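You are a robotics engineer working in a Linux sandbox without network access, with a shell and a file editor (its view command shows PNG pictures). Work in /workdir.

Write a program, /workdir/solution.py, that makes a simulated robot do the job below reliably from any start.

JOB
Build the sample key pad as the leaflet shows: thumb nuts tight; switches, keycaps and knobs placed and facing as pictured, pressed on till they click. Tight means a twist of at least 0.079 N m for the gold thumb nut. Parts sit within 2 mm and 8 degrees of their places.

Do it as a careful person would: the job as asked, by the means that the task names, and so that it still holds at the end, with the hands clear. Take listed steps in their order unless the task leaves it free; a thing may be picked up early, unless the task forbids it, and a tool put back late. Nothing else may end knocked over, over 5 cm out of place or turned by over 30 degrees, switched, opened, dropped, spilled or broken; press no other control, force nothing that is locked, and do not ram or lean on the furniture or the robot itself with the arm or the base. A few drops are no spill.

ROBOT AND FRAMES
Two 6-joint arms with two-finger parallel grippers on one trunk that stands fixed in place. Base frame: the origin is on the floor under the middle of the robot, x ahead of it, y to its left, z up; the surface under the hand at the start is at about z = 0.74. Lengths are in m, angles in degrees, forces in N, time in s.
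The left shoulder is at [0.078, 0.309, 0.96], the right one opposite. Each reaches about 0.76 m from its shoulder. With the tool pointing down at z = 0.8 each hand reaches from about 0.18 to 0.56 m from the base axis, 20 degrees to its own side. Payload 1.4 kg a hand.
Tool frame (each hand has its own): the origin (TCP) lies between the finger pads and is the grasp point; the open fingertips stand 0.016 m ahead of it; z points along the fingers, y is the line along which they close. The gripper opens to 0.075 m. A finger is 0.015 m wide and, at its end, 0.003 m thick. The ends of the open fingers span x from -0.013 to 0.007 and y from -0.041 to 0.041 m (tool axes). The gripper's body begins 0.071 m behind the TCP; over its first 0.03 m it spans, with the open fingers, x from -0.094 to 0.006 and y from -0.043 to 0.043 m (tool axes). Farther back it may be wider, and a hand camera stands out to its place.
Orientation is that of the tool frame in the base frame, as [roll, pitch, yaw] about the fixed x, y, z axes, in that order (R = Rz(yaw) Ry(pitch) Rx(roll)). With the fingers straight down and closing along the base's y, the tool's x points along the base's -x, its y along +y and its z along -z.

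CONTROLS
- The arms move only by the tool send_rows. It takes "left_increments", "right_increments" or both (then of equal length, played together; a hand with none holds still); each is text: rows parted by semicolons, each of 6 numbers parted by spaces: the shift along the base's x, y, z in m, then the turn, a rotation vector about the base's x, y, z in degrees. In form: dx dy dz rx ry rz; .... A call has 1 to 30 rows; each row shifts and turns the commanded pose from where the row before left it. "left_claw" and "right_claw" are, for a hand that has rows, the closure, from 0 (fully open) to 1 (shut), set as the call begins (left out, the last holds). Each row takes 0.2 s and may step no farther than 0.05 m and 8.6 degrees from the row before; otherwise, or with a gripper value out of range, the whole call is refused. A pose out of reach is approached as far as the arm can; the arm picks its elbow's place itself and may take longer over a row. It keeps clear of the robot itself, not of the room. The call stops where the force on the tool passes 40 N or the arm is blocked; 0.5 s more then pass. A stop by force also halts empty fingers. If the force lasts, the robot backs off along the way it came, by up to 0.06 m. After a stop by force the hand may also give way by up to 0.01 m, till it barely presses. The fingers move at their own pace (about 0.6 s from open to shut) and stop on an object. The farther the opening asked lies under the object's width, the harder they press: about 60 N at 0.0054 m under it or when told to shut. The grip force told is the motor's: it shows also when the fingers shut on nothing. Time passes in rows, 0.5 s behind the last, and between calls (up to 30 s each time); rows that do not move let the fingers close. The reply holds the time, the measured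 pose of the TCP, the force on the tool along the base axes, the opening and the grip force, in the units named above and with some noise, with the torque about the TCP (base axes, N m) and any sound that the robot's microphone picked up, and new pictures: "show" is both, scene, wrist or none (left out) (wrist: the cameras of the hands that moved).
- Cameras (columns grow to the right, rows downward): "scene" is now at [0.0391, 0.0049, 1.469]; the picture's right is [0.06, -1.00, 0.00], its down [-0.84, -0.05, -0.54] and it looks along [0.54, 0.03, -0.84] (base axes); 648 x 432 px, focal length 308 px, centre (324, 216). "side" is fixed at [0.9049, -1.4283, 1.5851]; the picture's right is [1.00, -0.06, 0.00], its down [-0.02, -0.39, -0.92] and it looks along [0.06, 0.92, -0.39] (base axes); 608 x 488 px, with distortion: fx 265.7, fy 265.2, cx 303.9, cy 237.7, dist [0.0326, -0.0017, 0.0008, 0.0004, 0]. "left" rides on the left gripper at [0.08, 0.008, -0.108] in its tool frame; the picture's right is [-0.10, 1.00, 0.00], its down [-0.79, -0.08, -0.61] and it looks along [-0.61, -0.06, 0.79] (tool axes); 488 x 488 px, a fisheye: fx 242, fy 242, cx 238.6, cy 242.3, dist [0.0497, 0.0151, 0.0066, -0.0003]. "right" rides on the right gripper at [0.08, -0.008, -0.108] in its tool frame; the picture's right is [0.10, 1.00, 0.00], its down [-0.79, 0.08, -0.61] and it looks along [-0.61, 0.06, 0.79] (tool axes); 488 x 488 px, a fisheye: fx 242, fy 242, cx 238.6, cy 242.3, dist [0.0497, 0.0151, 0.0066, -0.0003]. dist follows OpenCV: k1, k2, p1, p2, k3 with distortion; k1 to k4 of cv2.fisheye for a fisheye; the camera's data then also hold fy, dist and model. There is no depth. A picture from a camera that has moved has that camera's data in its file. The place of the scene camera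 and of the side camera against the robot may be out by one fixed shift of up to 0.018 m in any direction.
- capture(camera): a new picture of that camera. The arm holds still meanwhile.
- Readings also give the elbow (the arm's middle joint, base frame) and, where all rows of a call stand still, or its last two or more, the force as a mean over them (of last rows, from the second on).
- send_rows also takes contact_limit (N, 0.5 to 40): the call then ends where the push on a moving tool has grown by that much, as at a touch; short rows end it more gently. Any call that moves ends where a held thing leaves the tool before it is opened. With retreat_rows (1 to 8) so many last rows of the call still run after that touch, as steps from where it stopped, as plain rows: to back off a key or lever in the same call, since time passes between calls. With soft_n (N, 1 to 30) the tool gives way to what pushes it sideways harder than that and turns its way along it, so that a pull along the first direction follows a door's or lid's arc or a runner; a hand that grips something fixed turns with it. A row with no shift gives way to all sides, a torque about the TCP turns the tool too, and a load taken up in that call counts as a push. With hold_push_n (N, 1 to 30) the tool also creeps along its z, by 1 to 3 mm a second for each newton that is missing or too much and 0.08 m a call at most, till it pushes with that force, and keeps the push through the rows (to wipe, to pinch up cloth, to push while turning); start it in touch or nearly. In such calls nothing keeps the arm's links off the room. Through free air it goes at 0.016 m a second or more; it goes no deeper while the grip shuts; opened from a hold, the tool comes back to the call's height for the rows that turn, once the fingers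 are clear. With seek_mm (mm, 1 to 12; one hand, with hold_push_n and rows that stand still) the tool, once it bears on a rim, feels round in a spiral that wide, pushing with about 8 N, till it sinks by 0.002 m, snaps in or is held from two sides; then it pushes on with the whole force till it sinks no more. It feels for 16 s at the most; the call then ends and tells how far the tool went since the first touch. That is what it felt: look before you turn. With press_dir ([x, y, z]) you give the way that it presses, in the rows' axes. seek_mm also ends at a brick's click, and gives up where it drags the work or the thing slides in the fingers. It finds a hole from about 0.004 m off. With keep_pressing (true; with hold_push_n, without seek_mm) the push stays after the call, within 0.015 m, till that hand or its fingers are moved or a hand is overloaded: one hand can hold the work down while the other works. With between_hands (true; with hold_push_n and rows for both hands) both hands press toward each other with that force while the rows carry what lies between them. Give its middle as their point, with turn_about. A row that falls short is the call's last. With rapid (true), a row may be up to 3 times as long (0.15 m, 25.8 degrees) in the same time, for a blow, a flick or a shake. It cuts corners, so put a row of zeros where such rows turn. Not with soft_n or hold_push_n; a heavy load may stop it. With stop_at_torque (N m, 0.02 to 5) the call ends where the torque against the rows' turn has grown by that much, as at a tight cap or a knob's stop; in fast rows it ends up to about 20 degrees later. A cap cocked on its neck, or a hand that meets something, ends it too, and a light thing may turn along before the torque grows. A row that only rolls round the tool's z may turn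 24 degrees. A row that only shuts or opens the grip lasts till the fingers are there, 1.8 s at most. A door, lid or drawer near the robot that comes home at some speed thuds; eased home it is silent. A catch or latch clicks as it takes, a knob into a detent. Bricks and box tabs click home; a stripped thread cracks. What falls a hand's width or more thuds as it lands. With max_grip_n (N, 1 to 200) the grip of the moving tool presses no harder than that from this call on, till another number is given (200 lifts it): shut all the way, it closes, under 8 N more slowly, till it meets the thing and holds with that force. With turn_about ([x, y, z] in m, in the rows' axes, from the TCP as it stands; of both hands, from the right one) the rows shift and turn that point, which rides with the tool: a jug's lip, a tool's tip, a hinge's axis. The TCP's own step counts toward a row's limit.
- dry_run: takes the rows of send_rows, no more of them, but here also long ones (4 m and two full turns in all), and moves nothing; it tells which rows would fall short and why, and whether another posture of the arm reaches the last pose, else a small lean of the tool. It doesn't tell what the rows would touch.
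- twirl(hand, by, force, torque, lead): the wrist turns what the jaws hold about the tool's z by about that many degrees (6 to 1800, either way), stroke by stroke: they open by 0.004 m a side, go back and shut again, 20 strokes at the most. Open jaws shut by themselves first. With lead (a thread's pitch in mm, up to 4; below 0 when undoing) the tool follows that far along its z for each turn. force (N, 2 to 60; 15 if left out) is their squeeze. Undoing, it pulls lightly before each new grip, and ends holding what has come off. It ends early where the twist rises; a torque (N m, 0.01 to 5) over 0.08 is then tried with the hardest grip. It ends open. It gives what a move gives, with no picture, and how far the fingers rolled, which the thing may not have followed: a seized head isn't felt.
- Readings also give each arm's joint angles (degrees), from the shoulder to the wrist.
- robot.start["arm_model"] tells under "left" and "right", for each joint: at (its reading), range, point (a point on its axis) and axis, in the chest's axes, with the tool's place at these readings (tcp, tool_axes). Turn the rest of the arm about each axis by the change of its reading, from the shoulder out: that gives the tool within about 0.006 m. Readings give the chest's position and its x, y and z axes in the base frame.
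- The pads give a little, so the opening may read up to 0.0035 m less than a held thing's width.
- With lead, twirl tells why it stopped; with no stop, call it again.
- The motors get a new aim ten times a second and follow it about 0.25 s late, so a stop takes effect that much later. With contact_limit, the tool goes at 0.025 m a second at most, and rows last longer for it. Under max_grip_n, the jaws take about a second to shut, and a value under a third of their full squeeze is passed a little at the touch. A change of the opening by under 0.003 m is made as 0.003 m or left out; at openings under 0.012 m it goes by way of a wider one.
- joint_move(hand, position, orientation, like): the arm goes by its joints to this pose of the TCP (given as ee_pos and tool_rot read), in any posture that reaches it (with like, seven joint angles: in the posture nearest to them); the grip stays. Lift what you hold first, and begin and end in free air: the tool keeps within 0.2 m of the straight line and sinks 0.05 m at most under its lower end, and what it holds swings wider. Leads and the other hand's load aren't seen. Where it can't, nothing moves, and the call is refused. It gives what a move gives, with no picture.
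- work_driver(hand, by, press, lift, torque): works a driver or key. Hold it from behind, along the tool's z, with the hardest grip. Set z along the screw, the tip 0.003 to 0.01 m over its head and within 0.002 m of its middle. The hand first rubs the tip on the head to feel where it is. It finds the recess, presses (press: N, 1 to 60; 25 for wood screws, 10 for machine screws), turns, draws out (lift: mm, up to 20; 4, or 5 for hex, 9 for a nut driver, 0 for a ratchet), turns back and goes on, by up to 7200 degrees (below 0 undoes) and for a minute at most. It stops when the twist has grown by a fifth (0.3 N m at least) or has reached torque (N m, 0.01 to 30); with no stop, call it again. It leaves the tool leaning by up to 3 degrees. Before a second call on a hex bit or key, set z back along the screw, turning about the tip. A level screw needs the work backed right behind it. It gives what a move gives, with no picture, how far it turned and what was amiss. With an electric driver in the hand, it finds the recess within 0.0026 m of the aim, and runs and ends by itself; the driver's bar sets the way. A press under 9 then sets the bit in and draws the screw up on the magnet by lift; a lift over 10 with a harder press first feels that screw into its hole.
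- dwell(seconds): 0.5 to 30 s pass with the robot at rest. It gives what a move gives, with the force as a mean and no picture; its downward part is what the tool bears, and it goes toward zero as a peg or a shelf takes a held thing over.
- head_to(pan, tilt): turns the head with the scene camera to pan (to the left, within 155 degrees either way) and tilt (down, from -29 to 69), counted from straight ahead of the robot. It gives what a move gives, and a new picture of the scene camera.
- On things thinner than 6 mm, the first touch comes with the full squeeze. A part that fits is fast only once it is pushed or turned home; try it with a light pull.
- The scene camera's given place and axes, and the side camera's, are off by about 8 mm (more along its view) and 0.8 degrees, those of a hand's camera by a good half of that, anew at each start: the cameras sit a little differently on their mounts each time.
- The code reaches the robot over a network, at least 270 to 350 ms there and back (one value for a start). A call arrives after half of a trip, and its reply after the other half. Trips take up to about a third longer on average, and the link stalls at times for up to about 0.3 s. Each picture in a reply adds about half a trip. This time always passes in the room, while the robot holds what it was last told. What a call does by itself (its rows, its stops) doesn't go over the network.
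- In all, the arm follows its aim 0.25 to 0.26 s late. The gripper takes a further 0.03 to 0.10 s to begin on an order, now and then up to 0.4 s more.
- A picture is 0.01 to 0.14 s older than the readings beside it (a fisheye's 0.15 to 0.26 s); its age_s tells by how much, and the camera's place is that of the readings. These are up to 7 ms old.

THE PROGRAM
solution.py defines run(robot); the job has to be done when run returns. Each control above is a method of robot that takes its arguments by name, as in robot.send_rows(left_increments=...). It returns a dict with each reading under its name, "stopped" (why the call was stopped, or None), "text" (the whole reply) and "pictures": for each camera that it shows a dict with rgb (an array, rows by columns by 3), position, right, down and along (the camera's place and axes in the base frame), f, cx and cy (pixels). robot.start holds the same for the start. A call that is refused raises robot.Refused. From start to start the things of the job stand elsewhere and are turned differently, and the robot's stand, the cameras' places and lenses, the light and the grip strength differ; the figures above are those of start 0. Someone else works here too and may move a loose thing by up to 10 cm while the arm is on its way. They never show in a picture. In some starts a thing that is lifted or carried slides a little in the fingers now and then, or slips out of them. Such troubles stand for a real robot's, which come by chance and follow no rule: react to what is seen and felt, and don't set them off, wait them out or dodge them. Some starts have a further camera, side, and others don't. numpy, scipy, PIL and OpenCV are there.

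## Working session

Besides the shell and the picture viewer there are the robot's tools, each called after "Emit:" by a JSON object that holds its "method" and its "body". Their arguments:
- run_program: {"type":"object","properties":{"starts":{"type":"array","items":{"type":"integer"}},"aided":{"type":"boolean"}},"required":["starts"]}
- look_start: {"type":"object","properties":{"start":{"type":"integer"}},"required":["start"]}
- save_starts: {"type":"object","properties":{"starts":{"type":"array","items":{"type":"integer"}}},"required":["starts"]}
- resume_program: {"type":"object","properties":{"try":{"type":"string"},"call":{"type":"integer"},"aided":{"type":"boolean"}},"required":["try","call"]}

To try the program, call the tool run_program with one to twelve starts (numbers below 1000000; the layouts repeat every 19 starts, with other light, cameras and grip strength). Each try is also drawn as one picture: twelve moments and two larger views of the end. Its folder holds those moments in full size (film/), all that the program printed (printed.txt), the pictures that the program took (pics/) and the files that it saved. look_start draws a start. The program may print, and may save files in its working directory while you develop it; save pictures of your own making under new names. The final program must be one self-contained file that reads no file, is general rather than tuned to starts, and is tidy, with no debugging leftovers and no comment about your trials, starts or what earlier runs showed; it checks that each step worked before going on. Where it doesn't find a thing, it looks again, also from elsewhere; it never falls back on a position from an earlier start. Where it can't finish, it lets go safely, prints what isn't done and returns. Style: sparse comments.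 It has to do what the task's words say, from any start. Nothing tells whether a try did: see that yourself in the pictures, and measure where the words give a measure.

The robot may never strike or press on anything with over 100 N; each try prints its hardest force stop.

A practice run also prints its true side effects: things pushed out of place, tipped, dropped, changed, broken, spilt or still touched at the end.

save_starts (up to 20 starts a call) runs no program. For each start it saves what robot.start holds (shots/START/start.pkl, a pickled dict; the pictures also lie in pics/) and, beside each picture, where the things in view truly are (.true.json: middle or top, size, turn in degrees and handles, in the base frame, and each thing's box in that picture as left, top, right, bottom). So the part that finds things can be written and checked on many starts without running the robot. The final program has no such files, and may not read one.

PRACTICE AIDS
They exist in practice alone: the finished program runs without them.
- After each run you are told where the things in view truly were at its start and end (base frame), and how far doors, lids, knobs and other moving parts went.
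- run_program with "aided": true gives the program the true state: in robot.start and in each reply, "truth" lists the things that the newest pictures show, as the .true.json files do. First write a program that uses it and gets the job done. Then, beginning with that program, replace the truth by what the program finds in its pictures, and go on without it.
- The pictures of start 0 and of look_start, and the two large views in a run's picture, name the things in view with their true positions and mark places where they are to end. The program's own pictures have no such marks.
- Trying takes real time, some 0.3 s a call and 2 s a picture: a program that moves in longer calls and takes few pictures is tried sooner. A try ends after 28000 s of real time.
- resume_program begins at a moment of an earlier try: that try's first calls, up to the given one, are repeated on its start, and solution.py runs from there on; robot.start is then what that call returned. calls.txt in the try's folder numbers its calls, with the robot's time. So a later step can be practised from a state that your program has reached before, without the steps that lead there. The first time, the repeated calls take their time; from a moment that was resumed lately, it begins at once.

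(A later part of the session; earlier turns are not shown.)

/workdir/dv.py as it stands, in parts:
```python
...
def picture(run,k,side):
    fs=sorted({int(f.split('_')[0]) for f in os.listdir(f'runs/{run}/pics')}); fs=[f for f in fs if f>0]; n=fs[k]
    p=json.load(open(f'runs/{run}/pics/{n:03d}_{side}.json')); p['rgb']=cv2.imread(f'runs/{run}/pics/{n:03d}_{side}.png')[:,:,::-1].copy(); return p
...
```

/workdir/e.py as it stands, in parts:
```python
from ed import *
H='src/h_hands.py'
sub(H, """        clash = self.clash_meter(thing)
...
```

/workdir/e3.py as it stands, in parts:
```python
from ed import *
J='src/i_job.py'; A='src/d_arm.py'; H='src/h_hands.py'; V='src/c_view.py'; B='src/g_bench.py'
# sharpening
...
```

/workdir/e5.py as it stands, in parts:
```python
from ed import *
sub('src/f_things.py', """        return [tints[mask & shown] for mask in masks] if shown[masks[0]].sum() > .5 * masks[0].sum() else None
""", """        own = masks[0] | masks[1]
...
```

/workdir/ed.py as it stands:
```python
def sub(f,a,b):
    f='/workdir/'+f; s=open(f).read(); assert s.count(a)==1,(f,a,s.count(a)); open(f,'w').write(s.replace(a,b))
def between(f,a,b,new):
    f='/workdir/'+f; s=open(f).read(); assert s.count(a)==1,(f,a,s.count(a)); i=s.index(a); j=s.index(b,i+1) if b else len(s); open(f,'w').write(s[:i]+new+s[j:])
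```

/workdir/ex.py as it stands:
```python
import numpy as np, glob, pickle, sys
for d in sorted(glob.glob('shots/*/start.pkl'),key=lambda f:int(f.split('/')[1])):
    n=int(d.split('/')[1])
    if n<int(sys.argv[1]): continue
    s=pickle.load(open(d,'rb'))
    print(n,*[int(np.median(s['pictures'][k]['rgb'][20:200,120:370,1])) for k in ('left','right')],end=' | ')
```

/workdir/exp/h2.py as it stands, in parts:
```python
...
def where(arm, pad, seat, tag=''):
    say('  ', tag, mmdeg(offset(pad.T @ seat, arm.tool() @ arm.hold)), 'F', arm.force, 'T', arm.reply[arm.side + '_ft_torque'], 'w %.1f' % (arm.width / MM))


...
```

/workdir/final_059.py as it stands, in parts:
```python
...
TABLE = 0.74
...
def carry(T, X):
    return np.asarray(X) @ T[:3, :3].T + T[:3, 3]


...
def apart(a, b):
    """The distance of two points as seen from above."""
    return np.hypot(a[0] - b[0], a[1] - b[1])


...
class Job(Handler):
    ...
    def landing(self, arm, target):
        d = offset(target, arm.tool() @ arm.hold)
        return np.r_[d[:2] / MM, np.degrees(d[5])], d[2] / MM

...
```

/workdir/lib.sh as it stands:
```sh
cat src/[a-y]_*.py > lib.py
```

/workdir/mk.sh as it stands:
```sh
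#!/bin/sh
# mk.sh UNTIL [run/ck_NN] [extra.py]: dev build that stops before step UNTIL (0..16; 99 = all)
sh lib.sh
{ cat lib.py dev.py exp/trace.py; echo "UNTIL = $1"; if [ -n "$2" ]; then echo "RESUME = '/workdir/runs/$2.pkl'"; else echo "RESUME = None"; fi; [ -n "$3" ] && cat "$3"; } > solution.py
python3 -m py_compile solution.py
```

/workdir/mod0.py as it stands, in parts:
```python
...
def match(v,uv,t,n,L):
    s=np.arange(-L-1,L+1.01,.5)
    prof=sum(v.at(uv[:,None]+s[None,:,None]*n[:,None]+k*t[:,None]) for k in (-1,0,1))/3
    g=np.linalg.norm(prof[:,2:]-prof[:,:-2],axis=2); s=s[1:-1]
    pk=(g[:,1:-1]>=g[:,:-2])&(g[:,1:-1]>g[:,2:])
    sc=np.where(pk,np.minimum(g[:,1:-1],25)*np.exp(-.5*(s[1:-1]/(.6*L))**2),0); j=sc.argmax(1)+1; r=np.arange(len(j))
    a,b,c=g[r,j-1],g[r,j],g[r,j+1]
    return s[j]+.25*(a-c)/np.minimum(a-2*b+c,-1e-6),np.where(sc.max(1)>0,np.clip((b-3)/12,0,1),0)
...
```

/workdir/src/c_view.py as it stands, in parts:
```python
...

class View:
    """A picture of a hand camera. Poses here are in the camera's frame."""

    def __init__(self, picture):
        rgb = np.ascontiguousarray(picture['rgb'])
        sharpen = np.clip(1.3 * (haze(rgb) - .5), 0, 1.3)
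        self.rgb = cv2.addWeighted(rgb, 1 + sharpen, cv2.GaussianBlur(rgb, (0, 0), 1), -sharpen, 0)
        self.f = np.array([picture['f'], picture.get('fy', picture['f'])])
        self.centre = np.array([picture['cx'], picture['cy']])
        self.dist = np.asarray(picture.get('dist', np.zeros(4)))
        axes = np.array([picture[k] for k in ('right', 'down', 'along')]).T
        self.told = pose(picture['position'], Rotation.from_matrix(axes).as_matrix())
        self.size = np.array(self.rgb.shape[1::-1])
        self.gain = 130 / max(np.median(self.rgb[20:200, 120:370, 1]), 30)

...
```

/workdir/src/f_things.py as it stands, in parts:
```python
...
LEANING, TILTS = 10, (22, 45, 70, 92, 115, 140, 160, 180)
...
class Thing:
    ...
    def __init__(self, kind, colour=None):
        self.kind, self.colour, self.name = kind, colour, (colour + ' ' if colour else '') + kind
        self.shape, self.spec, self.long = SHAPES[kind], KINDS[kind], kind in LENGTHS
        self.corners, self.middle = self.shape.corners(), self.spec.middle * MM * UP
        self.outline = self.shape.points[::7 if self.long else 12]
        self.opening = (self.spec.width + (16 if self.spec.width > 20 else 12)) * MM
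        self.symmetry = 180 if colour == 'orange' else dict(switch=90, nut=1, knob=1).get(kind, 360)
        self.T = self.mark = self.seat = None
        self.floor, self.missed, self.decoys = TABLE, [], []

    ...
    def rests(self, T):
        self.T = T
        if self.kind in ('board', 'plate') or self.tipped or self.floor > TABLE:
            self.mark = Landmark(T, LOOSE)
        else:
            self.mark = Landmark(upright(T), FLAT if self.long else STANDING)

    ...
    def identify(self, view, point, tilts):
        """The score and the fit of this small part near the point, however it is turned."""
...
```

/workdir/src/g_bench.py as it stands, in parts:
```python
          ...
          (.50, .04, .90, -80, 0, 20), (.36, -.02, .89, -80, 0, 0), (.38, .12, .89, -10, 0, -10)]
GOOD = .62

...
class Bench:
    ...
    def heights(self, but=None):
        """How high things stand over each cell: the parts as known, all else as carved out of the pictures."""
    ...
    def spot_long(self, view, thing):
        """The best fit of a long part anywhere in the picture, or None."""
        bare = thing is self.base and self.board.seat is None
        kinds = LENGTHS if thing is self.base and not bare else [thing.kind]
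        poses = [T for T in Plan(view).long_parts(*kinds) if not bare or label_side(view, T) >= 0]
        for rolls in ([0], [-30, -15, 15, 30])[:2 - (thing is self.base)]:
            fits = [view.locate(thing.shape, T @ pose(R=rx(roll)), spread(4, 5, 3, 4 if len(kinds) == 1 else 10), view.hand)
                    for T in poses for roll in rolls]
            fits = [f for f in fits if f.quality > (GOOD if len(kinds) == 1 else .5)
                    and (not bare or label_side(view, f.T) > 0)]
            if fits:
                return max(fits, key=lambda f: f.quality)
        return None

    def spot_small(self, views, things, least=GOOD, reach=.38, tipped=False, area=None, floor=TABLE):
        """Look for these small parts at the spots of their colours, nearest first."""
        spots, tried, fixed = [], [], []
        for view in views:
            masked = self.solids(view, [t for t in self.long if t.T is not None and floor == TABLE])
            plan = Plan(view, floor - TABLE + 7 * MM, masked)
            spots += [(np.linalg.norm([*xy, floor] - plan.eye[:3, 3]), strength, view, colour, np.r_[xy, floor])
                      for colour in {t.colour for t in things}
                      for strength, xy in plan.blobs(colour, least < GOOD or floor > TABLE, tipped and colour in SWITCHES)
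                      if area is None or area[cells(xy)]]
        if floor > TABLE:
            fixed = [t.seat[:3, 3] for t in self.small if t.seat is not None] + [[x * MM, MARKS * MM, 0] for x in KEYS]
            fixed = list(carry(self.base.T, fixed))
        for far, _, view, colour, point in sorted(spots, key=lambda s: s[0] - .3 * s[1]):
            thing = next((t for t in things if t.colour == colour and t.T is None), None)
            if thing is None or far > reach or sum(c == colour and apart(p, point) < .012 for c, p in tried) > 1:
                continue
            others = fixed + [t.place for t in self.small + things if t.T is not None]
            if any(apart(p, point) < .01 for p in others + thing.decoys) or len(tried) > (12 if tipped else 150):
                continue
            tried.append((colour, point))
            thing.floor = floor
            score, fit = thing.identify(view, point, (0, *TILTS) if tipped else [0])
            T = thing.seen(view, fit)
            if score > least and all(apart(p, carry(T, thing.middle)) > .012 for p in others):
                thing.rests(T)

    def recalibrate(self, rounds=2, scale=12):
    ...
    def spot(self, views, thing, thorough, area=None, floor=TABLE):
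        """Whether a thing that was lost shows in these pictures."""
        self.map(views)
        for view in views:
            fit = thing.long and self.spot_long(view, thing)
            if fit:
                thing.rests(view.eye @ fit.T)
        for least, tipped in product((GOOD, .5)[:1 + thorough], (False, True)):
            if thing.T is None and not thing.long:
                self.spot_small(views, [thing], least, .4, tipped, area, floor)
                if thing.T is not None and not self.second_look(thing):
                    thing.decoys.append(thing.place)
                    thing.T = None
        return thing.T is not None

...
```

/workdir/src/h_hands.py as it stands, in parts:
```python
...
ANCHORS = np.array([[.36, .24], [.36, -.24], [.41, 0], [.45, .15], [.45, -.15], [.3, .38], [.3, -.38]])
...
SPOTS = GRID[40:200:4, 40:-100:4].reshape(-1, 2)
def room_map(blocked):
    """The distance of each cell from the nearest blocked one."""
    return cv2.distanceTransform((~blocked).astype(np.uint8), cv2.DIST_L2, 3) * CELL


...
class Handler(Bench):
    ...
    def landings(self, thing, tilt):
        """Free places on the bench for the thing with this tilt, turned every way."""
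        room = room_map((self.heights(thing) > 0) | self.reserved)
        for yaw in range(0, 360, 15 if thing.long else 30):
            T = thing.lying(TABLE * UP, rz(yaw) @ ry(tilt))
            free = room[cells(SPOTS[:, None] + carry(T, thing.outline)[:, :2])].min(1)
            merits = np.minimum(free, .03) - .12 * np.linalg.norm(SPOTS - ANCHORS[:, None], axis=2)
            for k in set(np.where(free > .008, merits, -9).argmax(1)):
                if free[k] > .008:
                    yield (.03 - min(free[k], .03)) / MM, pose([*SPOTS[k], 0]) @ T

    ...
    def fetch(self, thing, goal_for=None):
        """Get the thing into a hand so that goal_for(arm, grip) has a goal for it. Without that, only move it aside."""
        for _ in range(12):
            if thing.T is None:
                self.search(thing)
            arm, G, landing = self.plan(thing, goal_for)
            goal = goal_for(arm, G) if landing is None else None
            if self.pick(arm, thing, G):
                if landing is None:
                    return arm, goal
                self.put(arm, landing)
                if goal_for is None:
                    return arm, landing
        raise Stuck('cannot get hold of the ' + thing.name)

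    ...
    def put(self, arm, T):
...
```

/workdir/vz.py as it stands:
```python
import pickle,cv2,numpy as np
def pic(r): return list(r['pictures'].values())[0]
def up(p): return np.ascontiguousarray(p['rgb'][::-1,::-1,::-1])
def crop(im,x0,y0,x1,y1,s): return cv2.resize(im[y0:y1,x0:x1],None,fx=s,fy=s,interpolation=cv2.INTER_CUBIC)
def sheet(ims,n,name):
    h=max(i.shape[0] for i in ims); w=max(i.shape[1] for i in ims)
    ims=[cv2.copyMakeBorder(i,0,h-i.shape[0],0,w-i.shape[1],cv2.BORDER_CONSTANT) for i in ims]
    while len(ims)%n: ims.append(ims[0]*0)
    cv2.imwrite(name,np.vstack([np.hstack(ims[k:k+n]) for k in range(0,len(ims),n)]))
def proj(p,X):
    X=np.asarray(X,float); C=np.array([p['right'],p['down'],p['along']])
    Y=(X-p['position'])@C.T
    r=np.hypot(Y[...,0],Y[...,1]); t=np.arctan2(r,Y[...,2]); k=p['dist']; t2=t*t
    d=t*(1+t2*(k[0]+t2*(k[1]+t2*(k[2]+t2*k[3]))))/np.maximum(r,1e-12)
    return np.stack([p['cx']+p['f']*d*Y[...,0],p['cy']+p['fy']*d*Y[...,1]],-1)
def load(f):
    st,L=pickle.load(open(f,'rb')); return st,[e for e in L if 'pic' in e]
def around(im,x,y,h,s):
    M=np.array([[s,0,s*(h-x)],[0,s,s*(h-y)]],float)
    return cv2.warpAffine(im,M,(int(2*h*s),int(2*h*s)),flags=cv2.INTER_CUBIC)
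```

```bash
cd /workdir
cat dv.py | head -60
```

```text
from lib import *
from vz import sheet,load,pickle,around,up
np.set_printoptions(precision=2,suppress=True,linewidth=170)
def draw(v,sh,T,bl=(),s=4,pad=12,more=(),box=None):
    i=v.visible(sh,T,list(bl)); uv=v.project(carry(T,sh.points[i]))
    if not len(uv): uv=v.project(carry(T,sh.points))
    lo=np.floor(uv.min(0)-pad); hi=uv.max(0)+pad
    if box is not None: lo,hi=np.array(box[:2],float),np.array(box[2:],float)
    M=np.array([[s,0,-s*lo[0]],[0,s,-s*lo[1]]],float)
    im=cv2.warpAffine((255*(v.rgb[:,:,::-1]*v.gain/255).clip(0,1)**.8).astype(np.uint8),M,tuple(((hi-lo)*s).astype(int)),flags=cv2.INTER_CUBIC)
    for pts,col in [(uv,(0,255,255))]+[(v.project(carry(T2,s2.points[v.visible(s2,T2,list(b2))])),(255,0,255)) for s2,T2,b2 in more]:
        for u in ((pts-lo)*s).round().astype(int): cv2.rectangle(im,tuple(u),tuple(u+(s>3)),col,-1)
    return np.ascontiguousarray(im[::-1,::-1])
class Fake:
    def __init__(s,st): s.start=st
def mkview(arm,e):
    arm.read(e['r']); arm.robot.capture=lambda camera:{'pictures':{camera:e['pic']}}
    return arm.snap()
import json,os
def picture(run,k,side):
    fs=sorted({int(f.split('_')[0]) for f in os.listdir(f'runs/{run}/pics')}); fs=[f for f in fs if f>0]; n=fs[k]
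    p=json.load(open(f'runs/{run}/pics/{n:03d}_{side}.json')); p['rgb']=cv2.imread(f'runs/{run}/pics/{n:03d}_{side}.png')[:,:,::-1].copy(); return p
class Run:
    """A logged try: rebuilds its views."""
    def __init__(s,run):
        s.run=run; s.start,s.log,s.views=pickle.load(open(f'runs/{run}/log.pkl','rb'))
        if 'arm_model' not in s.start or len(s.start['pictures'])<3:
            import glob
            for f in sorted(glob.glob('runs/*_'+run.split('_')[1]+'/log.pkl'))[::-1]:
                st=pickle.load(open(f,'rb'))[0]
                if 'arm_model' in st and len(st['pictures'])>=3: s.start=st; break
        s.arms={k:Arm(Fake(s.start),k) for k in ('left','right')}; s.by={e['n']:e for e in s.views}
    def view(s,n,cal=True):
        e=s.by[n]; A=s.arms[e['side']]; A.width=e['width']; A.q=e['q']
        if cal: A.grip,A.cal=e['grip'].copy(),e['cal'].copy()
        A.robot.capture=lambda camera:{'pictures':{camera:picture(s.run,[x['n'] for x in s.views].index(n)-len(s.views),camera)}}
        v=A.snap(); v.n=n; v.fits=e['fits']; return v
    def show(s,n,scale=3,box=None,names=None,pad=25):
        v=s.view(n); F=[f for f in v.fits if names is None or f[0] in names]
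        if not F: return draw(v,SHAPES['nut'],pose([0,0,9]),s=scale if box else 1,box=box or (0,0,488,400))
        if box is None:
            uv=np.vstack([v.project(carry(f[2],SHAPES[f[0]].points)) for f in F]); box=np.r_[uv.min(0)-pad,uv.max(0)+pad].clip(0,488)
        im=draw(v,SHAPES[F[0][0]],F[0][2],v.hand,s=scale,box=box,more=[(SHAPES[f[0]],f[2],v.hand) for f in F[1:]])
        cv2.putText(im,f"{n} "+' '.join('%s %.2f'%(f[0],f[3]) for f in F),(3,14),0,.45,(255,255,255),1); return im
if 'pad' not in SHAPES: SHAPES['pad']=Shape().add(SHAPES['base']).add(SHAPES['board'], pose([0, 0, RAILS * MM])).add(SHAPES['plate'], pose([0, 0, (RAILS + BOARD_THICK) * MM]))
def pack(ims,name='v/a.png',W=1700,H=1300):
    out=np.zeros((H,W,3),np.uint8); x=y=h=0; w=0
    for im in ims:
        im=im[:H,:W]
        if x+im.shape[1]>W: x=0;y+=h;h=0
        if y+im.shape[0]>H: break
        out[y:y+im.shape[0],x:x+im.shape[1]]=im; x+=im.shape[1]; h=max(h,im.shape[0]); w=max(w,x)
    cv2.imwrite(name,out[:y+h,:w])
```

Emit:
{"method": "save_starts", "body": {"starts": [1019,1020,1021,1022,1023,1024,1025,1026,1027,1028,1029,1030,1031,1032,1033,1034,1035,1036,1037,1038]}}

```text
shots/1019: start.pkl, pics/000_scene.true.json, pics/000_right.true.json, pics/000_left.true.json, pics/000_side.true.json
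shots/1020: start.pkl, pics/000_scene.true.json, pics/000_right.true.json, pics/000_left.true.json, pics/000_side.true.json
shots/1021: start.pkl, pics/000_scene.true.json, pics/000_right.true.json, pics/000_left.true.json, pics/000_side.true.json
shots/1022: start.pkl, pics/000_scene.true.json, pics/000_right.true.json, pics/000_left.true.json, pics/000_side.true.json
shots/1023: start.pkl, pics/000_scene.true.json, pics/000_right.true.json, pics/000_left.true.json, pics/000_side.true.json
shots/1024: start.pkl, pics/000_scene.true.json, pics/000_right.true.json, pics/000_left.true.json, pics/000_side.true.json
shots/1025: start.pkl, pics/000_scene.true.json, pics/000_right.true.json, pics/000_left.true.json, pics/000_side.true.json
shots/1026: start.pkl, pics/000_scene.true.json, pics/000_right.true.json, pics/000_left.true.json, pics/000_side.true.json
shots/1027: start.pkl, pics/000_scene.true.json, pics/000_right.true.json, pics/000_left.true.json, pics/000_side.true.json
shots/1028: start.pkl, pics/000_scene.true.json, pics/000_right.true.json, pics/000_left.true.json, pics/000_side.true.json
shots/1029: start.pkl, pics/000_scene.true.json, pics/000_right.true.json, pics/000_left.true.json, pics/000_side.true.json
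shots/1030: start.pkl, pics/000_scene.true.json, pics/000_right.true.json, pics/000_left.true.json, pics/000_side.true.json
shots/1031: start.pkl, pics/000_scene.true.json, pics/000_right.true.json, pics/000_left.true.json, pics/000_side.true.json
shots/1032: start.pkl, pics/000_scene.true.json, pics/000_right.true.json, pics/000_left.true.json, pics/000_side.true.json
shots/1033: start.pkl, pics/000_scene.true.json, pics/000_right.true.json, pics/000_left.true.json, pics/000_side.true.json
shots/1034: start.pkl, pics/000_scene.true.json, pics/000_right.true.json, pics/000_left.true.json, pics/000_side.true.json
shots/1035: start.pkl, pics/000_scene.true.json, pics/000_right.true.json, pics/000_left.true.json, pics/000_side.true.json
shots/1036: start.pkl, pics/000_scene.true.json, pics/000_right.true.json, pics/000_left.true.json, pics/000_side.true.json
shots/1037: start.pkl, pics/000_scene.true.json, pics/000_right.true.json, pics/000_left.true.json, pics/000_side.true.json
shots/1038: start.pkl, pics/000_scene.true.json, pics/000_right.true.json, pics/000_left.true.json, pics/000_side.true.json
```

Emit:
{"method": "save_starts", "body": {"starts": [1039,1040,1041,1042,1043,1044,1045,1046,1047,1048,1049,1050,1051,1052,1053,1054,1055,1056,1057,1058]}}

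```text
shots/1039: start.pkl, pics/000_scene.true.json, pics/000_right.true.json, pics/000_left.true.json, pics/000_side.true.json
shots/1040: start.pkl, pics/000_scene.true.json, pics/000_right.true.json, pics/000_left.true.json, pics/000_side.true.json
shots/1041: start.pkl, pics/000_scene.true.json, pics/000_right.true.json, pics/000_left.true.json, pics/000_side.true.json
shots/1042: start.pkl, pics/000_scene.true.json, pics/000_right.true.json, pics/000_left.true.json, pics/000_side.true.json
shots/1043: start.pkl, pics/000_scene.true.json, pics/000_right.true.json, pics/000_left.true.json, pics/000_side.true.json
shots/1044: start.pkl, pics/000_scene.true.json, pics/000_right.true.json, pics/000_left.true.json, pics/000_side.true.json
shots/1045: start.pkl, pics/000_scene.true.json, pics/000_right.true.json, pics/000_left.true.json, pics/000_side.true.json
shots/1046: start.pkl, pics/000_scene.true.json, pics/000_right.true.json, pics/000_left.true.json, pics/000_side.true.json
shots/1047: start.pkl, pics/000_scene.true.json, pics/000_right.true.json, pics/000_left.true.json, pics/000_side.true.json
shots/1048: start.pkl, pics/000_scene.true.json, pics/000_right.true.json, pics/000_left.true.json, pics/000_side.true.json
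shots/1049: start.pkl, pics/000_scene.true.json, pics/000_right.true.json, pics/000_left.true.json, pics/000_side.true.json
shots/1050: start.pkl, pics/000_scene.true.json, pics/000_right.true.json, pics/000_left.true.json, pics/000_side.true.json
shots/1051: start.pkl, pics/000_scene.true.json, pics/000_right.true.json, pics/000_left.true.json, pics/000_side.true.json
shots/1052: start.pkl, pics/000_scene.true.json, pics/000_right.true.json, pics/000_left.true.json, pics/000_side.true.json
shots/1053: start.pkl, pics/000_scene.true.json, pics/000_right.true.json, pics/000_left.true.json, pics/000_side.true.json
shots/1054: start.pkl, pics/000_scene.true.json, pics/000_right.true.json, pics/000_left.true.json, pics/000_side.true.json
shots/1055: start.pkl, pics/000_scene.true.json, pics/000_right.true.json, pics/000_left.true.json, pics/000_side.true.json
shots/1056: start.pkl, pics/000_scene.true.json, pics/000_right.true.json, pics/000_left.true.json, pics/000_side.true.json
shots/1057: start.pkl, pics/000_scene.true.json, pics/000_right.true.json, pics/000_left.true.json, pics/000_side.true.json
shots/1058: start.pkl, pics/000_scene.true.json, pics/000_right.true.json, pics/000_left.true.json, pics/000_side.true.json
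```

Emit:
{"method": "save_starts", "body": {"starts": [1059,1060,1061,1062,1063,1064,1065,1066,1067,1068,1069,1070,1071,1072,1073,1074,1075,1076,1077,1078]}}

```text
shots/1059: start.pkl, pics/000_scene.true.json, pics/000_right.true.json, pics/000_left.true.json, pics/000_side.true.json
shots/1060: start.pkl, pics/000_scene.true.json, pics/000_right.true.json, pics/000_left.true.json, pics/000_side.true.json
shots/1061: start.pkl, pics/000_scene.true.json, pics/000_right.true.json, pics/000_left.true.json, pics/000_side.true.json
shots/1062: start.pkl, pics/000_scene.true.json, pics/000_right.true.json, pics/000_left.true.json, pics/000_side.true.json
shots/1063: start.pkl, pics/000_scene.true.json, pics/000_right.true.json, pics/000_left.true.json, pics/000_side.true.json
shots/1064: start.pkl, pics/000_scene.true.json, pics/000_right.true.json, pics/000_left.true.json, pics/000_side.true.json
shots/1065: start.pkl, pics/000_scene.true.json, pics/000_right.true.json, pics/000_left.true.json, pics/000_side.true.json
shots/1066: start.pkl, pics/000_scene.true.json, pics/000_right.true.json, pics/000_left.true.json, pics/000_side.true.json
shots/1067: start.pkl, pics/000_scene.true.json, pics/000_right.true.json, pics/000_left.true.json, pics/000_side.true.json
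shots/1068: start.pkl, pics/000_scene.true.json, pics/000_right.true.json, pics/000_left.true.json, pics/000_side.true.json
shots/1069: start.pkl, pics/000_scene.true.json, pics/000_right.true.json, pics/000_left.true.json, pics/000_side.true.json
shots/1070: start.pkl, pics/000_scene.true.json, pics/000_right.true.json, pics/000_left.true.json, pics/000_side.true.json
shots/1071: start.pkl, pics/000_scene.true.json, pics/000_right.true.json, pics/000_left.true.json, pics/000_side.true.json
shots/1072: start.pkl, pics/000_scene.true.json, pics/000_right.true.json, pics/000_left.true.json, pics/000_side.true.json
shots/1073: start.pkl, pics/000_scene.true.json, pics/000_right.true.json, pics/000_left.true.json, pics/000_side.true.json
shots/1074: start.pkl, pics/000_scene.true.json, pics/000_right.true.json, pics/000_left.true.json, pics/000_side.true.json
shots/1075: start.pkl, pics/000_scene.true.json, pics/000_right.true.json, pics/000_left.true.json, pics/000_side.true.json
shots/1076: start.pkl, pics/000_scene.true.json, pics/000_right.true.json, pics/000_left.true.json, pics/000_side.true.json
shots/1077: start.pkl, pics/000_scene.true.json, pics/000_right.true.json, pics/000_left.true.json, pics/000_side.true.json
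shots/1078: start.pkl, pics/000_scene.true.json, pics/000_right.true.json, pics/000_left.true.json, pics/000_side.true.json
```

```bash
cd /workdir; python3 ex.py 1019; python3 - <<'E'
import cv2, numpy as np, pickle
ims=[]
for n,k in ((261,'left'),(1016,'right'),(1016,'left')):
    s=pickle.load(open(f'shots/{n}/start.pkl','rb')); ims.append(cv2.resize(s['pictures'][k]['rgb'][:,:,::-1],(330,330)))
cv2.imwrite('v/a.png',np.hstack(ims))
E
```

```text
1019 156 168 | 1020 127 147 | 1021 128 146 | 1022 120 113 | 1023 151 150 | 1024 148 134 | 1025 136 151 | 1026 111 138 | 1027 142 133 | 1028 118 152 | 1029 140 146 | 1030 119 120 | 1031 141 148 | 1032 127 130 | 1033 137 153 | 1034 132 130 | 1035 125 144 | 1036 128 125 | 1037 105 137 | 1038 114 138 | 1039 138 150 | 1040 120 112 | 1041 116 147 | 1042 144 172 | 1043 163 170 | 1044 113 138 | 1045 113 147 | 1046 141 138 | 1047 178 168 | 1048 155 153 | 1049 150 160 | 1050 91 125 | 1051 90 139 | 1052 123 182 | 1053 143 138 | 1054 112 142 | 1055 137 153 | 1056 122 156 | 1057 143 174 | 1058 104 131 | 1059 143 152 | 1060 101 122 | 1061 133 155 | 1062 112 159 | 1063 96 118 | 1064 135 128 | 1065 121 120 | 1066 121 118 | 1067 123 149 | 1068 146 168 | 1069 150 175 | 1070 125 142 | 1071 127 152 | 1072 135 151 | 1073 153 149 | 1074 125 147 | 1075 117 146 | 1076 134 164 | 1077 129 142 | 1078 144 122 | 
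```

View /workdir/v/a.png

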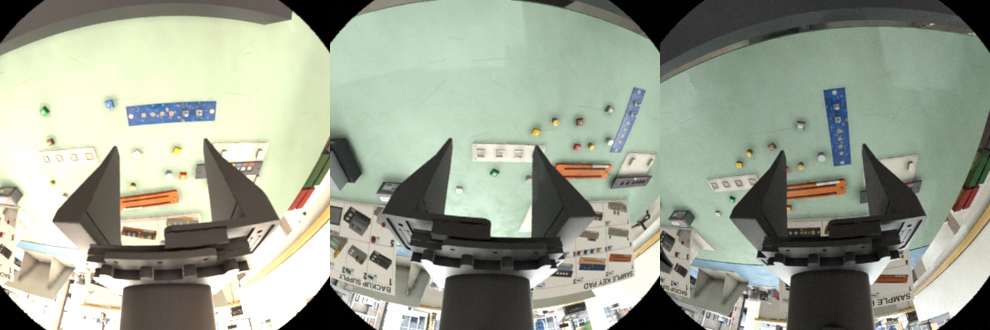

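```bash
cd /workdir; export OMP_NUM_THREADS=1 OPENBLAS_NUM_THREADS=1; cat > u1.py <<'E'
import cv2, numpy as np, glob
key=lambda f:int(f.split('/')[-1].split('_')[0])
fs=sorted(glob.glob('runs/062_start261/pics/*_left.png'),key=key)
for f in fs[0:150:6]:
    rgb=cv2.imread(f)[:,:,::-1]
    near=rgb[20:260,60:430].reshape(-1,3).astype(float)
    pale=near[(near.max(1)<248)&(near.min(1)>150)]
    g=pale[pale.argmax(1)==1]
    half=near[(near[:,1]>=252)&(near[:,2]<248)&(near[:,2]>200)]
    print(key(f),np.median(near,0),len(pale),np.median(pale/pale[:,1:2],0).round(3)[::2],len(g),np.median(g/g[:,1:2],0).round(3)[::2],'all %.2f'%(near.min(1)>=248).mean())
rgb=cv2.imread(fs[0])[:,:,::-1]; print(cv2.blur(rgb,(5,5))[30:150:10,240].T)
E
python3 u1.py
```

```text
0 [244. 254. 211.] 17561 [0.958 0.822] 16091 [0.958 0.822] all 0.02
11 [255. 254. 237.] 7757 [0.974 0.835] 5028 [0.966 0.833] all 0.25
22 [255. 255. 231.] 4930 [0.96  0.838] 3655 [0.957 0.834] all 0.11
33 [254. 255. 221.] 6121 [0.959 0.865] 3375 [0.958 0.835] all 0.05
45 [254. 254. 232.] 7007 [0.984 0.838] 3955 [0.966 0.834] all 0.35
56 [250. 254. 215.] 18380 [0.952 0.823] 17329 [0.951 0.822] all 0.09
67 [255. 254. 238.] 8283 [0.973 0.834] 5586 [0.965 0.833] all 0.32
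78 [254. 255. 222.] 10263 [0.955 0.83 ] 8480 [0.954 0.828] all 0.06
90 [255. 255. 230.] 6167 [0.968 0.832] 5237 [0.966 0.831] all 0.30
100 [254. 254. 222.] 11642 [0.971 0.832] 8180 [0.964 0.83 ] all 0.25
110 [255. 254. 237.] 7713 [0.977 0.836] 4783 [0.967 0.833] all 0.32
120 [255. 255. 248.] 3469 [0.966 0.854] 2187 [0.961 0.839] all 0.51
131 [255. 255. 241.] 4519 [0.984 0.925] 1336 [0.958 0.847] all 0.31
141 [255. 255. 238.] 6949 [0.97  0.833] 5428 [0.967 0.832] all 0.32
151 [254. 254. 223.] 9878 [0.974 0.835] 6533 [0.964 0.833] all 0.08
161 [254. 254. 227.] 7595 [0.978 0.837] 4555 [0.964 0.833] all 0.28
171 [255. 255. 240.] 3584 [0.96 0.83] 2902 [0.956 0.829] all 0.37
181 [245. 254. 212.] 22376 [0.954 0.819] 19502 [0.953 0.817] all 0.03
191 [254. 254. 220.] 13914 [0.959 0.823] 11213 [0.958 0.82 ] all 0.13
202 [255. 255. 233.] 6041 [0.966 0.835] 4332 [0.961 0.833] all 0.15
268 [254. 255. 233.] 8376 [0.952 0.826] 7384 [0.951 0.826] all 0.23
286 [248. 247. 204.] 18517 [0.963 0.826] 17383 [0.962 0.826] all 0.01
308 [254. 255. 228.] 13772 [0.951 0.824] 12693 [0.951 0.823] all 0.15
330 [239. 226. 187.] 27030 [0.955 0.824] 25148 [0.955 0.824] all 0.10
350 [230. 237. 203.] 25043 [0.958 0.825] 21636 [0.957 0.824] all 0.15
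[[217 228 230 232 235 240 243 246 250 253 254 255]
 [228 238 240 244 248 252 255 255 255 254 254 255]
 [187 195 198 200 204 208 211 213 216 219 221 223]]
```

```bash
cd /workdir; export OMP_NUM_THREADS=1 OPENBLAS_NUM_THREADS=1; cat ed.py; python3 - <<'E'
from ed import *
sub('src/c_view.py','''class View:
''','''def unclipped(rgb):
    """An overexposed picture dimmed, with the bench's colour carried on into what is cut off; any other as it is."""
    near = rgb[20:260, 60:430].reshape(-1, 3)
    bench = near[(near.argmax(1) == 1) & (near[:, 1] > 190) & (near[:, 1] < 248)]
    if (near[:, 1] >= 248).mean() < .12 or len(bench) < 300:
        return np.ascontiguousarray(rgb)
    hue = np.median(bench / bench[:, 1:2], 0)
    least = (rgb / hue).min(2, keepdims=True) * hue
    return (np.where(rgb >= 248, np.maximum(rgb, least), rgb) * .7).clip(0, 255).astype(np.uint8)


class View:
''')
sub('src/c_view.py',"rgb = np.ascontiguousarray(picture['rgb'])","rgb = unclipped(picture['rgb'])")
E
sh lib.sh; cat > u2.py <<'E'
from lib import *
import glob
key=lambda f:int(f.split('/')[-1].split('_')[0])
for d in sorted(glob.glob('runs/062*')):
    s=[(cv2.imread(f)[20:260,60:430,1]>=248).mean() for f in sorted(glob.glob(d+'/pics/*t.png'))[::2] if not('261' in d and 'right' in f)]
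    print(d[-3:],np.percentile(s,[0,10,50,100]).round(2),end='; ')
fs=sorted(glob.glob('runs/062_start261/pics/*_left.png'),key=key)
ims=[unclipped(cv2.imread(fs[k])[:,:,::-1])[:330,:,::-1] for k in (2,6,8,132,140,150)]
cv2.imwrite('v/a.png',np.vstack([np.hstack(ims[:3]),np.hstack(ims[3:])]))
E
python3 u2.py
```

```text
def sub(f,a,b):
    f='/workdir/'+f; s=open(f).read(); assert s.count(a)==1,(f,a,s.count(a)); open(f,'w').write(s.replace(a,b))
def between(f,a,b,new):
    f='/workdir/'+f; s=open(f).read(); assert s.count(a)==1,(f,a,s.count(a)); i=s.index(a); j=s.index(b,i+1) if b else len(s); open(f,'w').write(s[:i]+new+s[j:])
252 [0. 0. 0. 0.]; 253 [0. 0. 0. 0.]; 254 [0.   0.   0.   0.03]; 255 [0. 0. 0. 0.]; 256 [0. 0. 0. 0.]; 257 [0. 0. 0. 0.]; 258 [0. 0. 0. 0.]; 259 [0. 0. 0. 0.]; 260 [0. 0. 0. 0.]; 261 [0.26 0.53 0.8  0.95]; 262 [0. 0. 0. 0.]; 263 [0. 0. 0. 0.]; 
```

View /workdir/v/a.png

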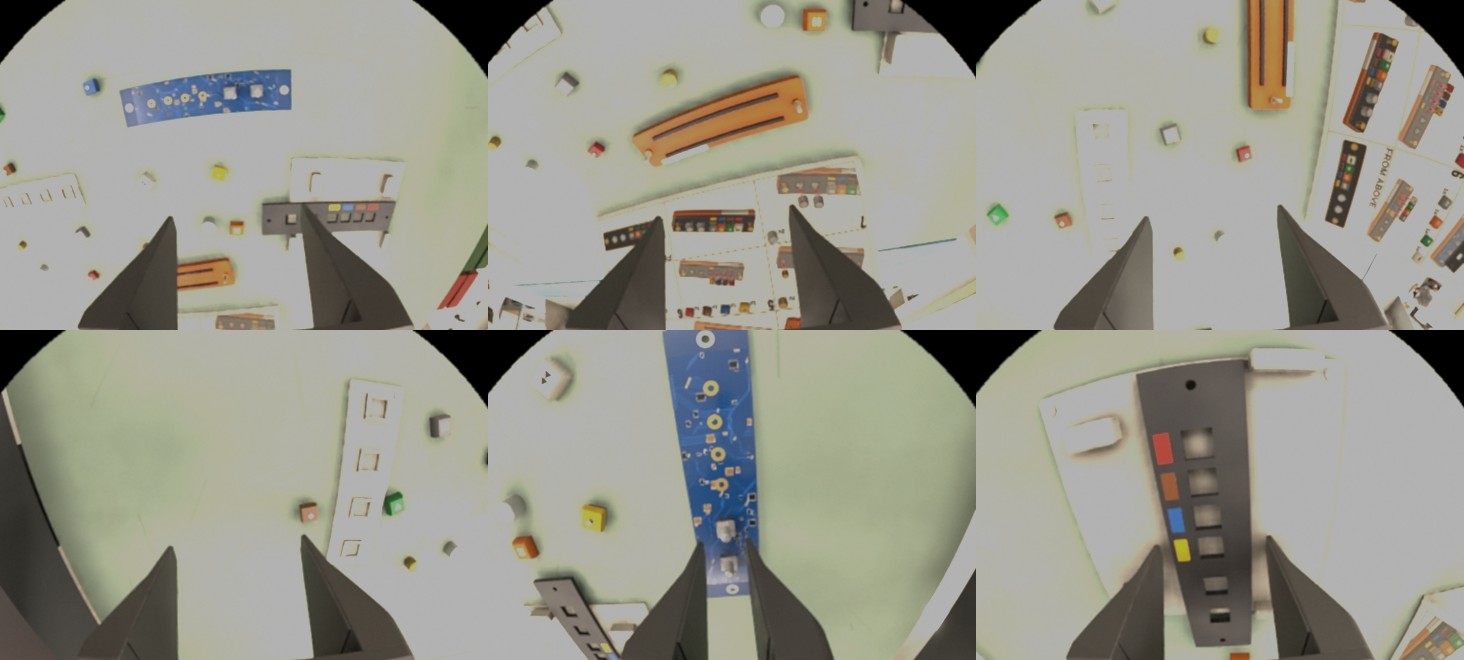

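```bash
cd /workdir; export OMP_NUM_THREADS=1 OPENBLAS_NUM_THREADS=1; python3 - <<'E'
from ed import *
between('src/c_view.py','def unclipped','class View:','''def unclipped(rgb):
    """An overexposed picture dimmed, with the bench's colour carried on into what is cut off; any other as it is."""
    near, cut = rgb[20:260, 60:430].reshape(-1, 3), rgb >= 250
    bench = near[(near.argmax(1) == 1) & (near[:, 1] > 190) & (near[:, 1] < 250)]
    if (near[:, 1] >= 250).mean() < .12 or len(bench) < 300:
        return np.ascontiguousarray(rgb)
    hue = np.median(bench / bench[:, 1:2], 0)
    level = np.where(cut, 255 / hue.min(), rgb / hue).min(2, keepdims=True)
    return (np.maximum(rgb, cut * level * hue) * hue.min() ** 2).astype(np.uint8)


''')
E
sh lib.sh; sed -i 's/^for d in sorted(glob.glob(.runs\/062\*.)):/for d in []:/' u2.py; python3 u2.py
```

```text
(no output)
```

View /workdir/v/a.png

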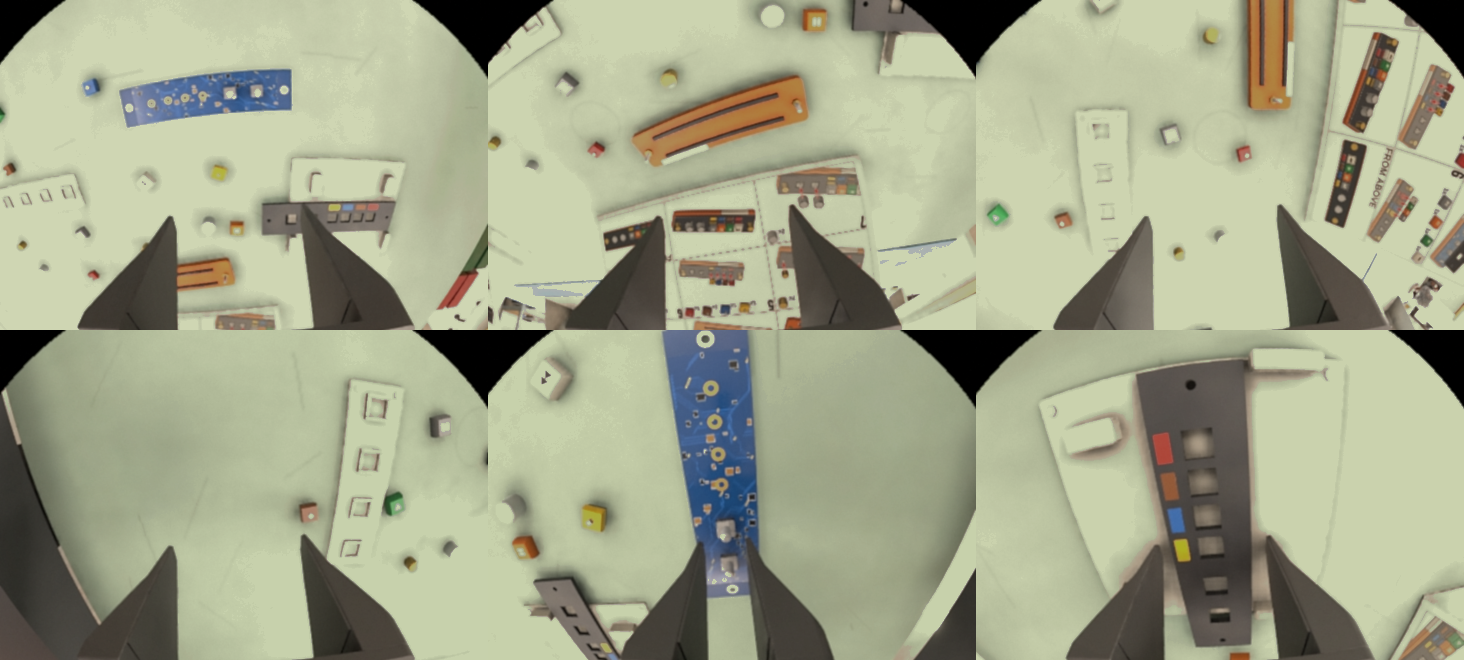

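```bash
cd /workdir; export OMP_NUM_THREADS=1 OPENBLAS_NUM_THREADS=1; python3 - <<'E'
from ed import *
sub('src/g_bench.py','''        """Look for these small parts at the spots of their colours, nearest first."""
''','''        """Look for these small parts at the spots of their colours, nearest first.

        In a thorough search, a part that was taken to lie at a spot yields it to a better match.
        """
''')
sub('src/g_bench.py','''            others = fixed + [t.place for t in self.small + things if t.T is not None]
''','''            known = [t for t in self.small + things if t.T is not None]
            rivals = [t for t in known if least == FAIR and t.colour != colour and apart(t.place, point) < .012]
            others = fixed + [t.place for t in known if t not in rivals]
''')
sub('src/g_bench.py','''            if score > least and all(apart(p, carry(T, thing.middle)) > .012 for p in others):
                thing.rests(T)
''','''            if score > least and all(apart(p, carry(T, thing.middle)) > .012 for p in others) and \\
                    all(score > t.identify(view, t.foot, (0, *TILTS) if t.tipped else [0])[0] + .05 for t in rivals):
                thing.rests(T)
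                for rival in rivals:
                    rival.T = None
''')
sub('src/g_bench.py','GOOD = .62','GOOD, FAIR = .62, .5')
sub('src/g_bench.py','product((GOOD, .5)[:1 + thorough]','product((GOOD, FAIR)[:1 + thorough]')
sub('src/g_bench.py','(GOOD if len(kinds) == 1 else .5)','(GOOD if len(kinds) == 1 else FAIR)')
sub('src/f_things.py','self.floor, self.missed, self.decoys = TABLE, [], []','self.floor, self.missed, self.decoys, self.stops = TABLE, [], [], []')
sub('src/h_hands.py','''        """Free places on the bench for the thing with this tilt, turned every way."""
        room = room_map((self.heights(thing) > 0) | self.reserved)
''','''        """Free places on the bench for the thing with this tilt, turned every way; not always the same ones."""
        room = room_map((self.heights(thing) > 0) | self.reserved)
        used = sum(apart(SPOTS.T, p) < .03 for p in thing.stops[:-1])
''')
sub('src/h_hands.py','np.linalg.norm(SPOTS - ANCHORS[:, None], axis=2)\n','np.linalg.norm(SPOTS - ANCHORS[:, None], axis=2) - .01 * used\n')
sub('src/h_hands.py','''                self.put(arm, landing)
                if goal_for is None:''','''                thing.stops.append(landing[:3, 3])
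                self.put(arm, landing)
                if goal_for is None:''')
E
sh mk.sh 99 ""
```

```text
(no output)
```

Emit:
{"method": "run_program", "body": {"starts": [261,254,1016], "aided": true}}

```text
start 261: the program ran to its end; ended at 9597 s after 2776 calls; force stops 0; side effects: none; picture: runs/067_start261/film.png
truly, at the start (base frame, m): key pad base middle [0.593, 0.207, 0.755], turned 99.0 degrees; key pad board middle [0.336, 0.285, 0.75], turned 92.0 degrees; switch plate middle [0.49, 0.439, 0.746], turned -89.0 degrees; gold thumb nut middle [0.531, 0.178, 0.747], turned 84.0 degrees; plain silver knob middle [0.573, -0.057, 0.748], turned -16.0 degrees; gold thumb nut middle [0.515, -0.076, 0.747], turned -107.0 degrees; plain silver knob middle [0.495, 0.276, 0.748], turned 179.0 degrees; red key switch middle [0.585, 0.058, 0.748], turned -159.0 degrees; brown key switch middle [0.379, -0.014, 0.748], turned -79.0 degrees; blue key switch middle [0.306, 0.161, 0.748], turned 7.0 degrees; yellow key switch middle [0.424, 0.295, 0.748], turned -22.0 degrees; white back keycap middle [0.429, 0.203, 0.745], turned -143.0 degrees; green play keycap middle [0.3, -0.001, 0.745], turned 118.0 degrees; orange pause keycap middle [0.504, 0.312, 0.745], turned 86.0 degrees; grey skip keycap middle [0.5, 0.075, 0.745], turned -160.0 degrees; battery cover middle [0.445, -0.515, 0.82], turned -90.0 degrees
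truly, at the end (base frame, m): key pad base middle [0.313, -0.003, 0.755], turned -94.0 degrees; key pad board middle [0.313, -0.003, 0.766], turned -94.0 degrees; switch plate middle [0.313, -0.002, 0.76], turned -94.0 degrees; gold thumb nut middle [0.318, 0.082, 0.77], turned 86.0 degrees; plain silver knob middle [0.573, -0.057, 0.748], turned -16.0 degrees; gold thumb nut middle [0.307, -0.088, 0.77], turned 131.0 degrees; plain silver knob middle [0.495, 0.276, 0.748], turned 179.0 degrees; red key switch middle [0.316, 0.056, 0.766], turned -94.0 degrees; brown key switch middle [0.315, 0.037, 0.766], turned 177.0 degrees; blue key switch middle [0.314, 0.018, 0.766], turned -4.0 degrees; yellow key switch middle [0.313, -0.001, 0.766], turned 176.0 degrees; white back keycap middle [0.429, 0.203, 0.745], turned -143.0 degrees; green play keycap middle [0.405, -0.056, 0.749], turned -1.0 degrees; orange pause keycap middle [0.504, 0.312, 0.745], turned 86.0 degrees; grey skip keycap middle [0.5, 0.075, 0.745], turned -160.0 degrees; battery cover middle [0.445, -0.515, 0.82], turned -90.0 degrees
Stopped: ('cap', 'white', -58.0)
calls 2776 pictures 1607 sim 9596.5 MB 456 cpu 7141 real 14486

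start 254: the program ran to its end; ended at 1358 s after 645 calls; force stops 0; side effects: none; picture: runs/067_start254/film.png
truly, at the start (base frame, m): key pad base middle [0.524, 0.117, 0.755], turned -2.0 degrees; key pad board middle [0.339, 0.186, 0.75], turned 95.0 degrees; switch plate middle [0.524, 0.264, 0.758], turned -93.0 degrees; gold thumb nut middle [0.649, -0.028, 0.747], turned 103.0 degrees; plain silver knob middle [0.444, -0.034, 0.748], turned 36.0 degrees; gold thumb nut middle [0.581, -0.228, 0.747], turned -99.0 degrees; plain silver knob middle [0.532, -0.161, 0.748], turned 17.0 degrees; red key switch middle [0.275, 0.034, 0.748], turned -54.0 degrees; brown key switch middle [0.619, 0.057, 0.748], turned -172.0 degrees; blue key switch middle [0.657, -0.253, 0.748], turned 60.0 degrees; yellow key switch middle [0.701, -0.274, 0.748], turned -60.0 degrees; white back keycap middle [0.402, 0.007, 0.745], turned 97.0 degrees; green play keycap middle [0.371, -0.135, 0.745], turned 79.0 degrees; orange pause keycap middle [0.564, 0.014, 0.745], turned 9.0 degrees; grey skip keycap middle [0.546, -0.257, 0.745], turned -66.0 degrees; battery cover middle [0.445, -0.715, 0.82], turned -90.0 degrees
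truly, at the end (base frame, m): key pad base middle [0.322, -0.02, 0.755], turned -91.0 degrees; key pad board middle [0.322, -0.02, 0.766], turned -91.0 degrees; switch plate middle [0.322, -0.02, 0.76], turned -91.0 degrees; gold thumb nut middle [0.324, 0.065, 0.77], turned 152.0 degrees; plain silver knob middle [0.321, -0.048, 0.773], turned -107.0 degrees; gold thumb nut middle [0.32, -0.105, 0.77], turned -118.0 degrees; plain silver knob middle [0.32, -0.076, 0.773], turned -8.0 degrees; red key switch middle [0.323, 0.038, 0.766], turned -1.0 degrees; blue key switch middle [0.322, 0.0, 0.766], turned -1.0 degrees; yellow key switch middle [0.322, -0.019, 0.766], turned -90.0 degrees; white back keycap middle [0.323, 0.038, 0.775], turned -91.0 degrees; green play keycap middle [0.322, 0.019, 0.775], turned -91.0 degrees; orange pause keycap middle [0.322, 0.0, 0.775], turned 87.0 degrees; grey skip keycap middle [0.322, -0.019, 0.775], turned -91.0 degrees; battery cover middle [0.445, -0.715, 0.82], turned -90.0 degrees; corroded grey battery middle [0.56, -0.51, 0.766], turned -90.0 degrees
calls 645 pictures 234 sim 1357.5 MB 178 cpu 98 real 1733

start 1016: the program ran to its end; ended at 1317 s after 604 calls; force stops 0; side effects: none; picture: runs/067_start1016/film.png
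truly, at the start (base frame, m): key pad base middle [0.53, 0.085, 0.755], turned -90.0 degrees; key pad board middle [0.372, 0.176, 0.75], turned -179.0 degrees; switch plate middle [0.568, 0.312, 0.758], turned -89.0 degrees; gold thumb nut middle [0.447, 0.075, 0.747], turned 5.0 degrees; plain silver knob middle [0.428, 0.129, 0.748], turned 152.0 degrees; gold thumb nut middle [0.391, -0.043, 0.747], turned 144.0 degrees; plain silver knob middle [0.559, -0.075, 0.748], turned 78.0 degrees; red key switch middle [0.453, 0.034, 0.748], turned 174.0 degrees; brown key switch middle [0.386, 0.019, 0.748], turned -71.0 degrees; blue key switch middle [0.6, -0.045, 0.748], turned -117.0 degrees; yellow key switch middle [0.42, -0.083, 0.748], turned -109.0 degrees; white back keycap middle [0.603, -0.266, 0.745], turned -99.0 degrees; green play keycap middle [0.54, -0.169, 0.745], turned 146.0 degrees; orange pause keycap middle [0.593, 0.005, 0.745], turned -105.0 degrees; grey skip keycap middle [0.347, 0.094, 0.745], turned -108.0 degrees; corroded grey battery middle [0.61, -0.46, 0.766], turned -90.0 degrees
truly, at the end (base frame, m): key pad base middle [0.34, -0.027, 0.755], turned -99.0 degrees; key pad board middle [0.34, -0.027, 0.766], turned -99.0 degrees; switch plate middle [0.34, -0.026, 0.76], turned -99.0 degrees; gold thumb nut middle [0.353, 0.057, 0.77], turned 36.0 degrees; plain silver knob middle [0.336, -0.055, 0.773], turned 50.0 degrees; gold thumb nut middle [0.327, -0.111, 0.77], turned -111.0 degrees; plain silver knob middle [0.331, -0.082, 0.773], turned -116.0 degrees; red key switch middle [0.349, 0.031, 0.766], turned 172.0 degrees; brown key switch middle [0.346, 0.012, 0.766], turned 171.0 degrees; blue key switch middle [0.343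, -0.006, 0.766], turned -9.0 degrees; yellow key switch middle [0.341, -0.025, 0.766], turned -9.0 degrees; white back keycap middle [0.349, 0.031, 0.775], turned -98.0 degrees; green play keycap middle [0.346, 0.012, 0.775], turned -98.0 degrees; orange pause keycap middle [0.343, -0.006, 0.775], turned 82.0 degrees; grey skip keycap middle [0.341, -0.025, 0.775], turned -99.0 degrees; battery cover middle [0.495, -0.665, 0.82], turned -90.0 degrees
calls 604 pictures 216 sim 1316.6 MB 174 cpu 92 real 1691
```

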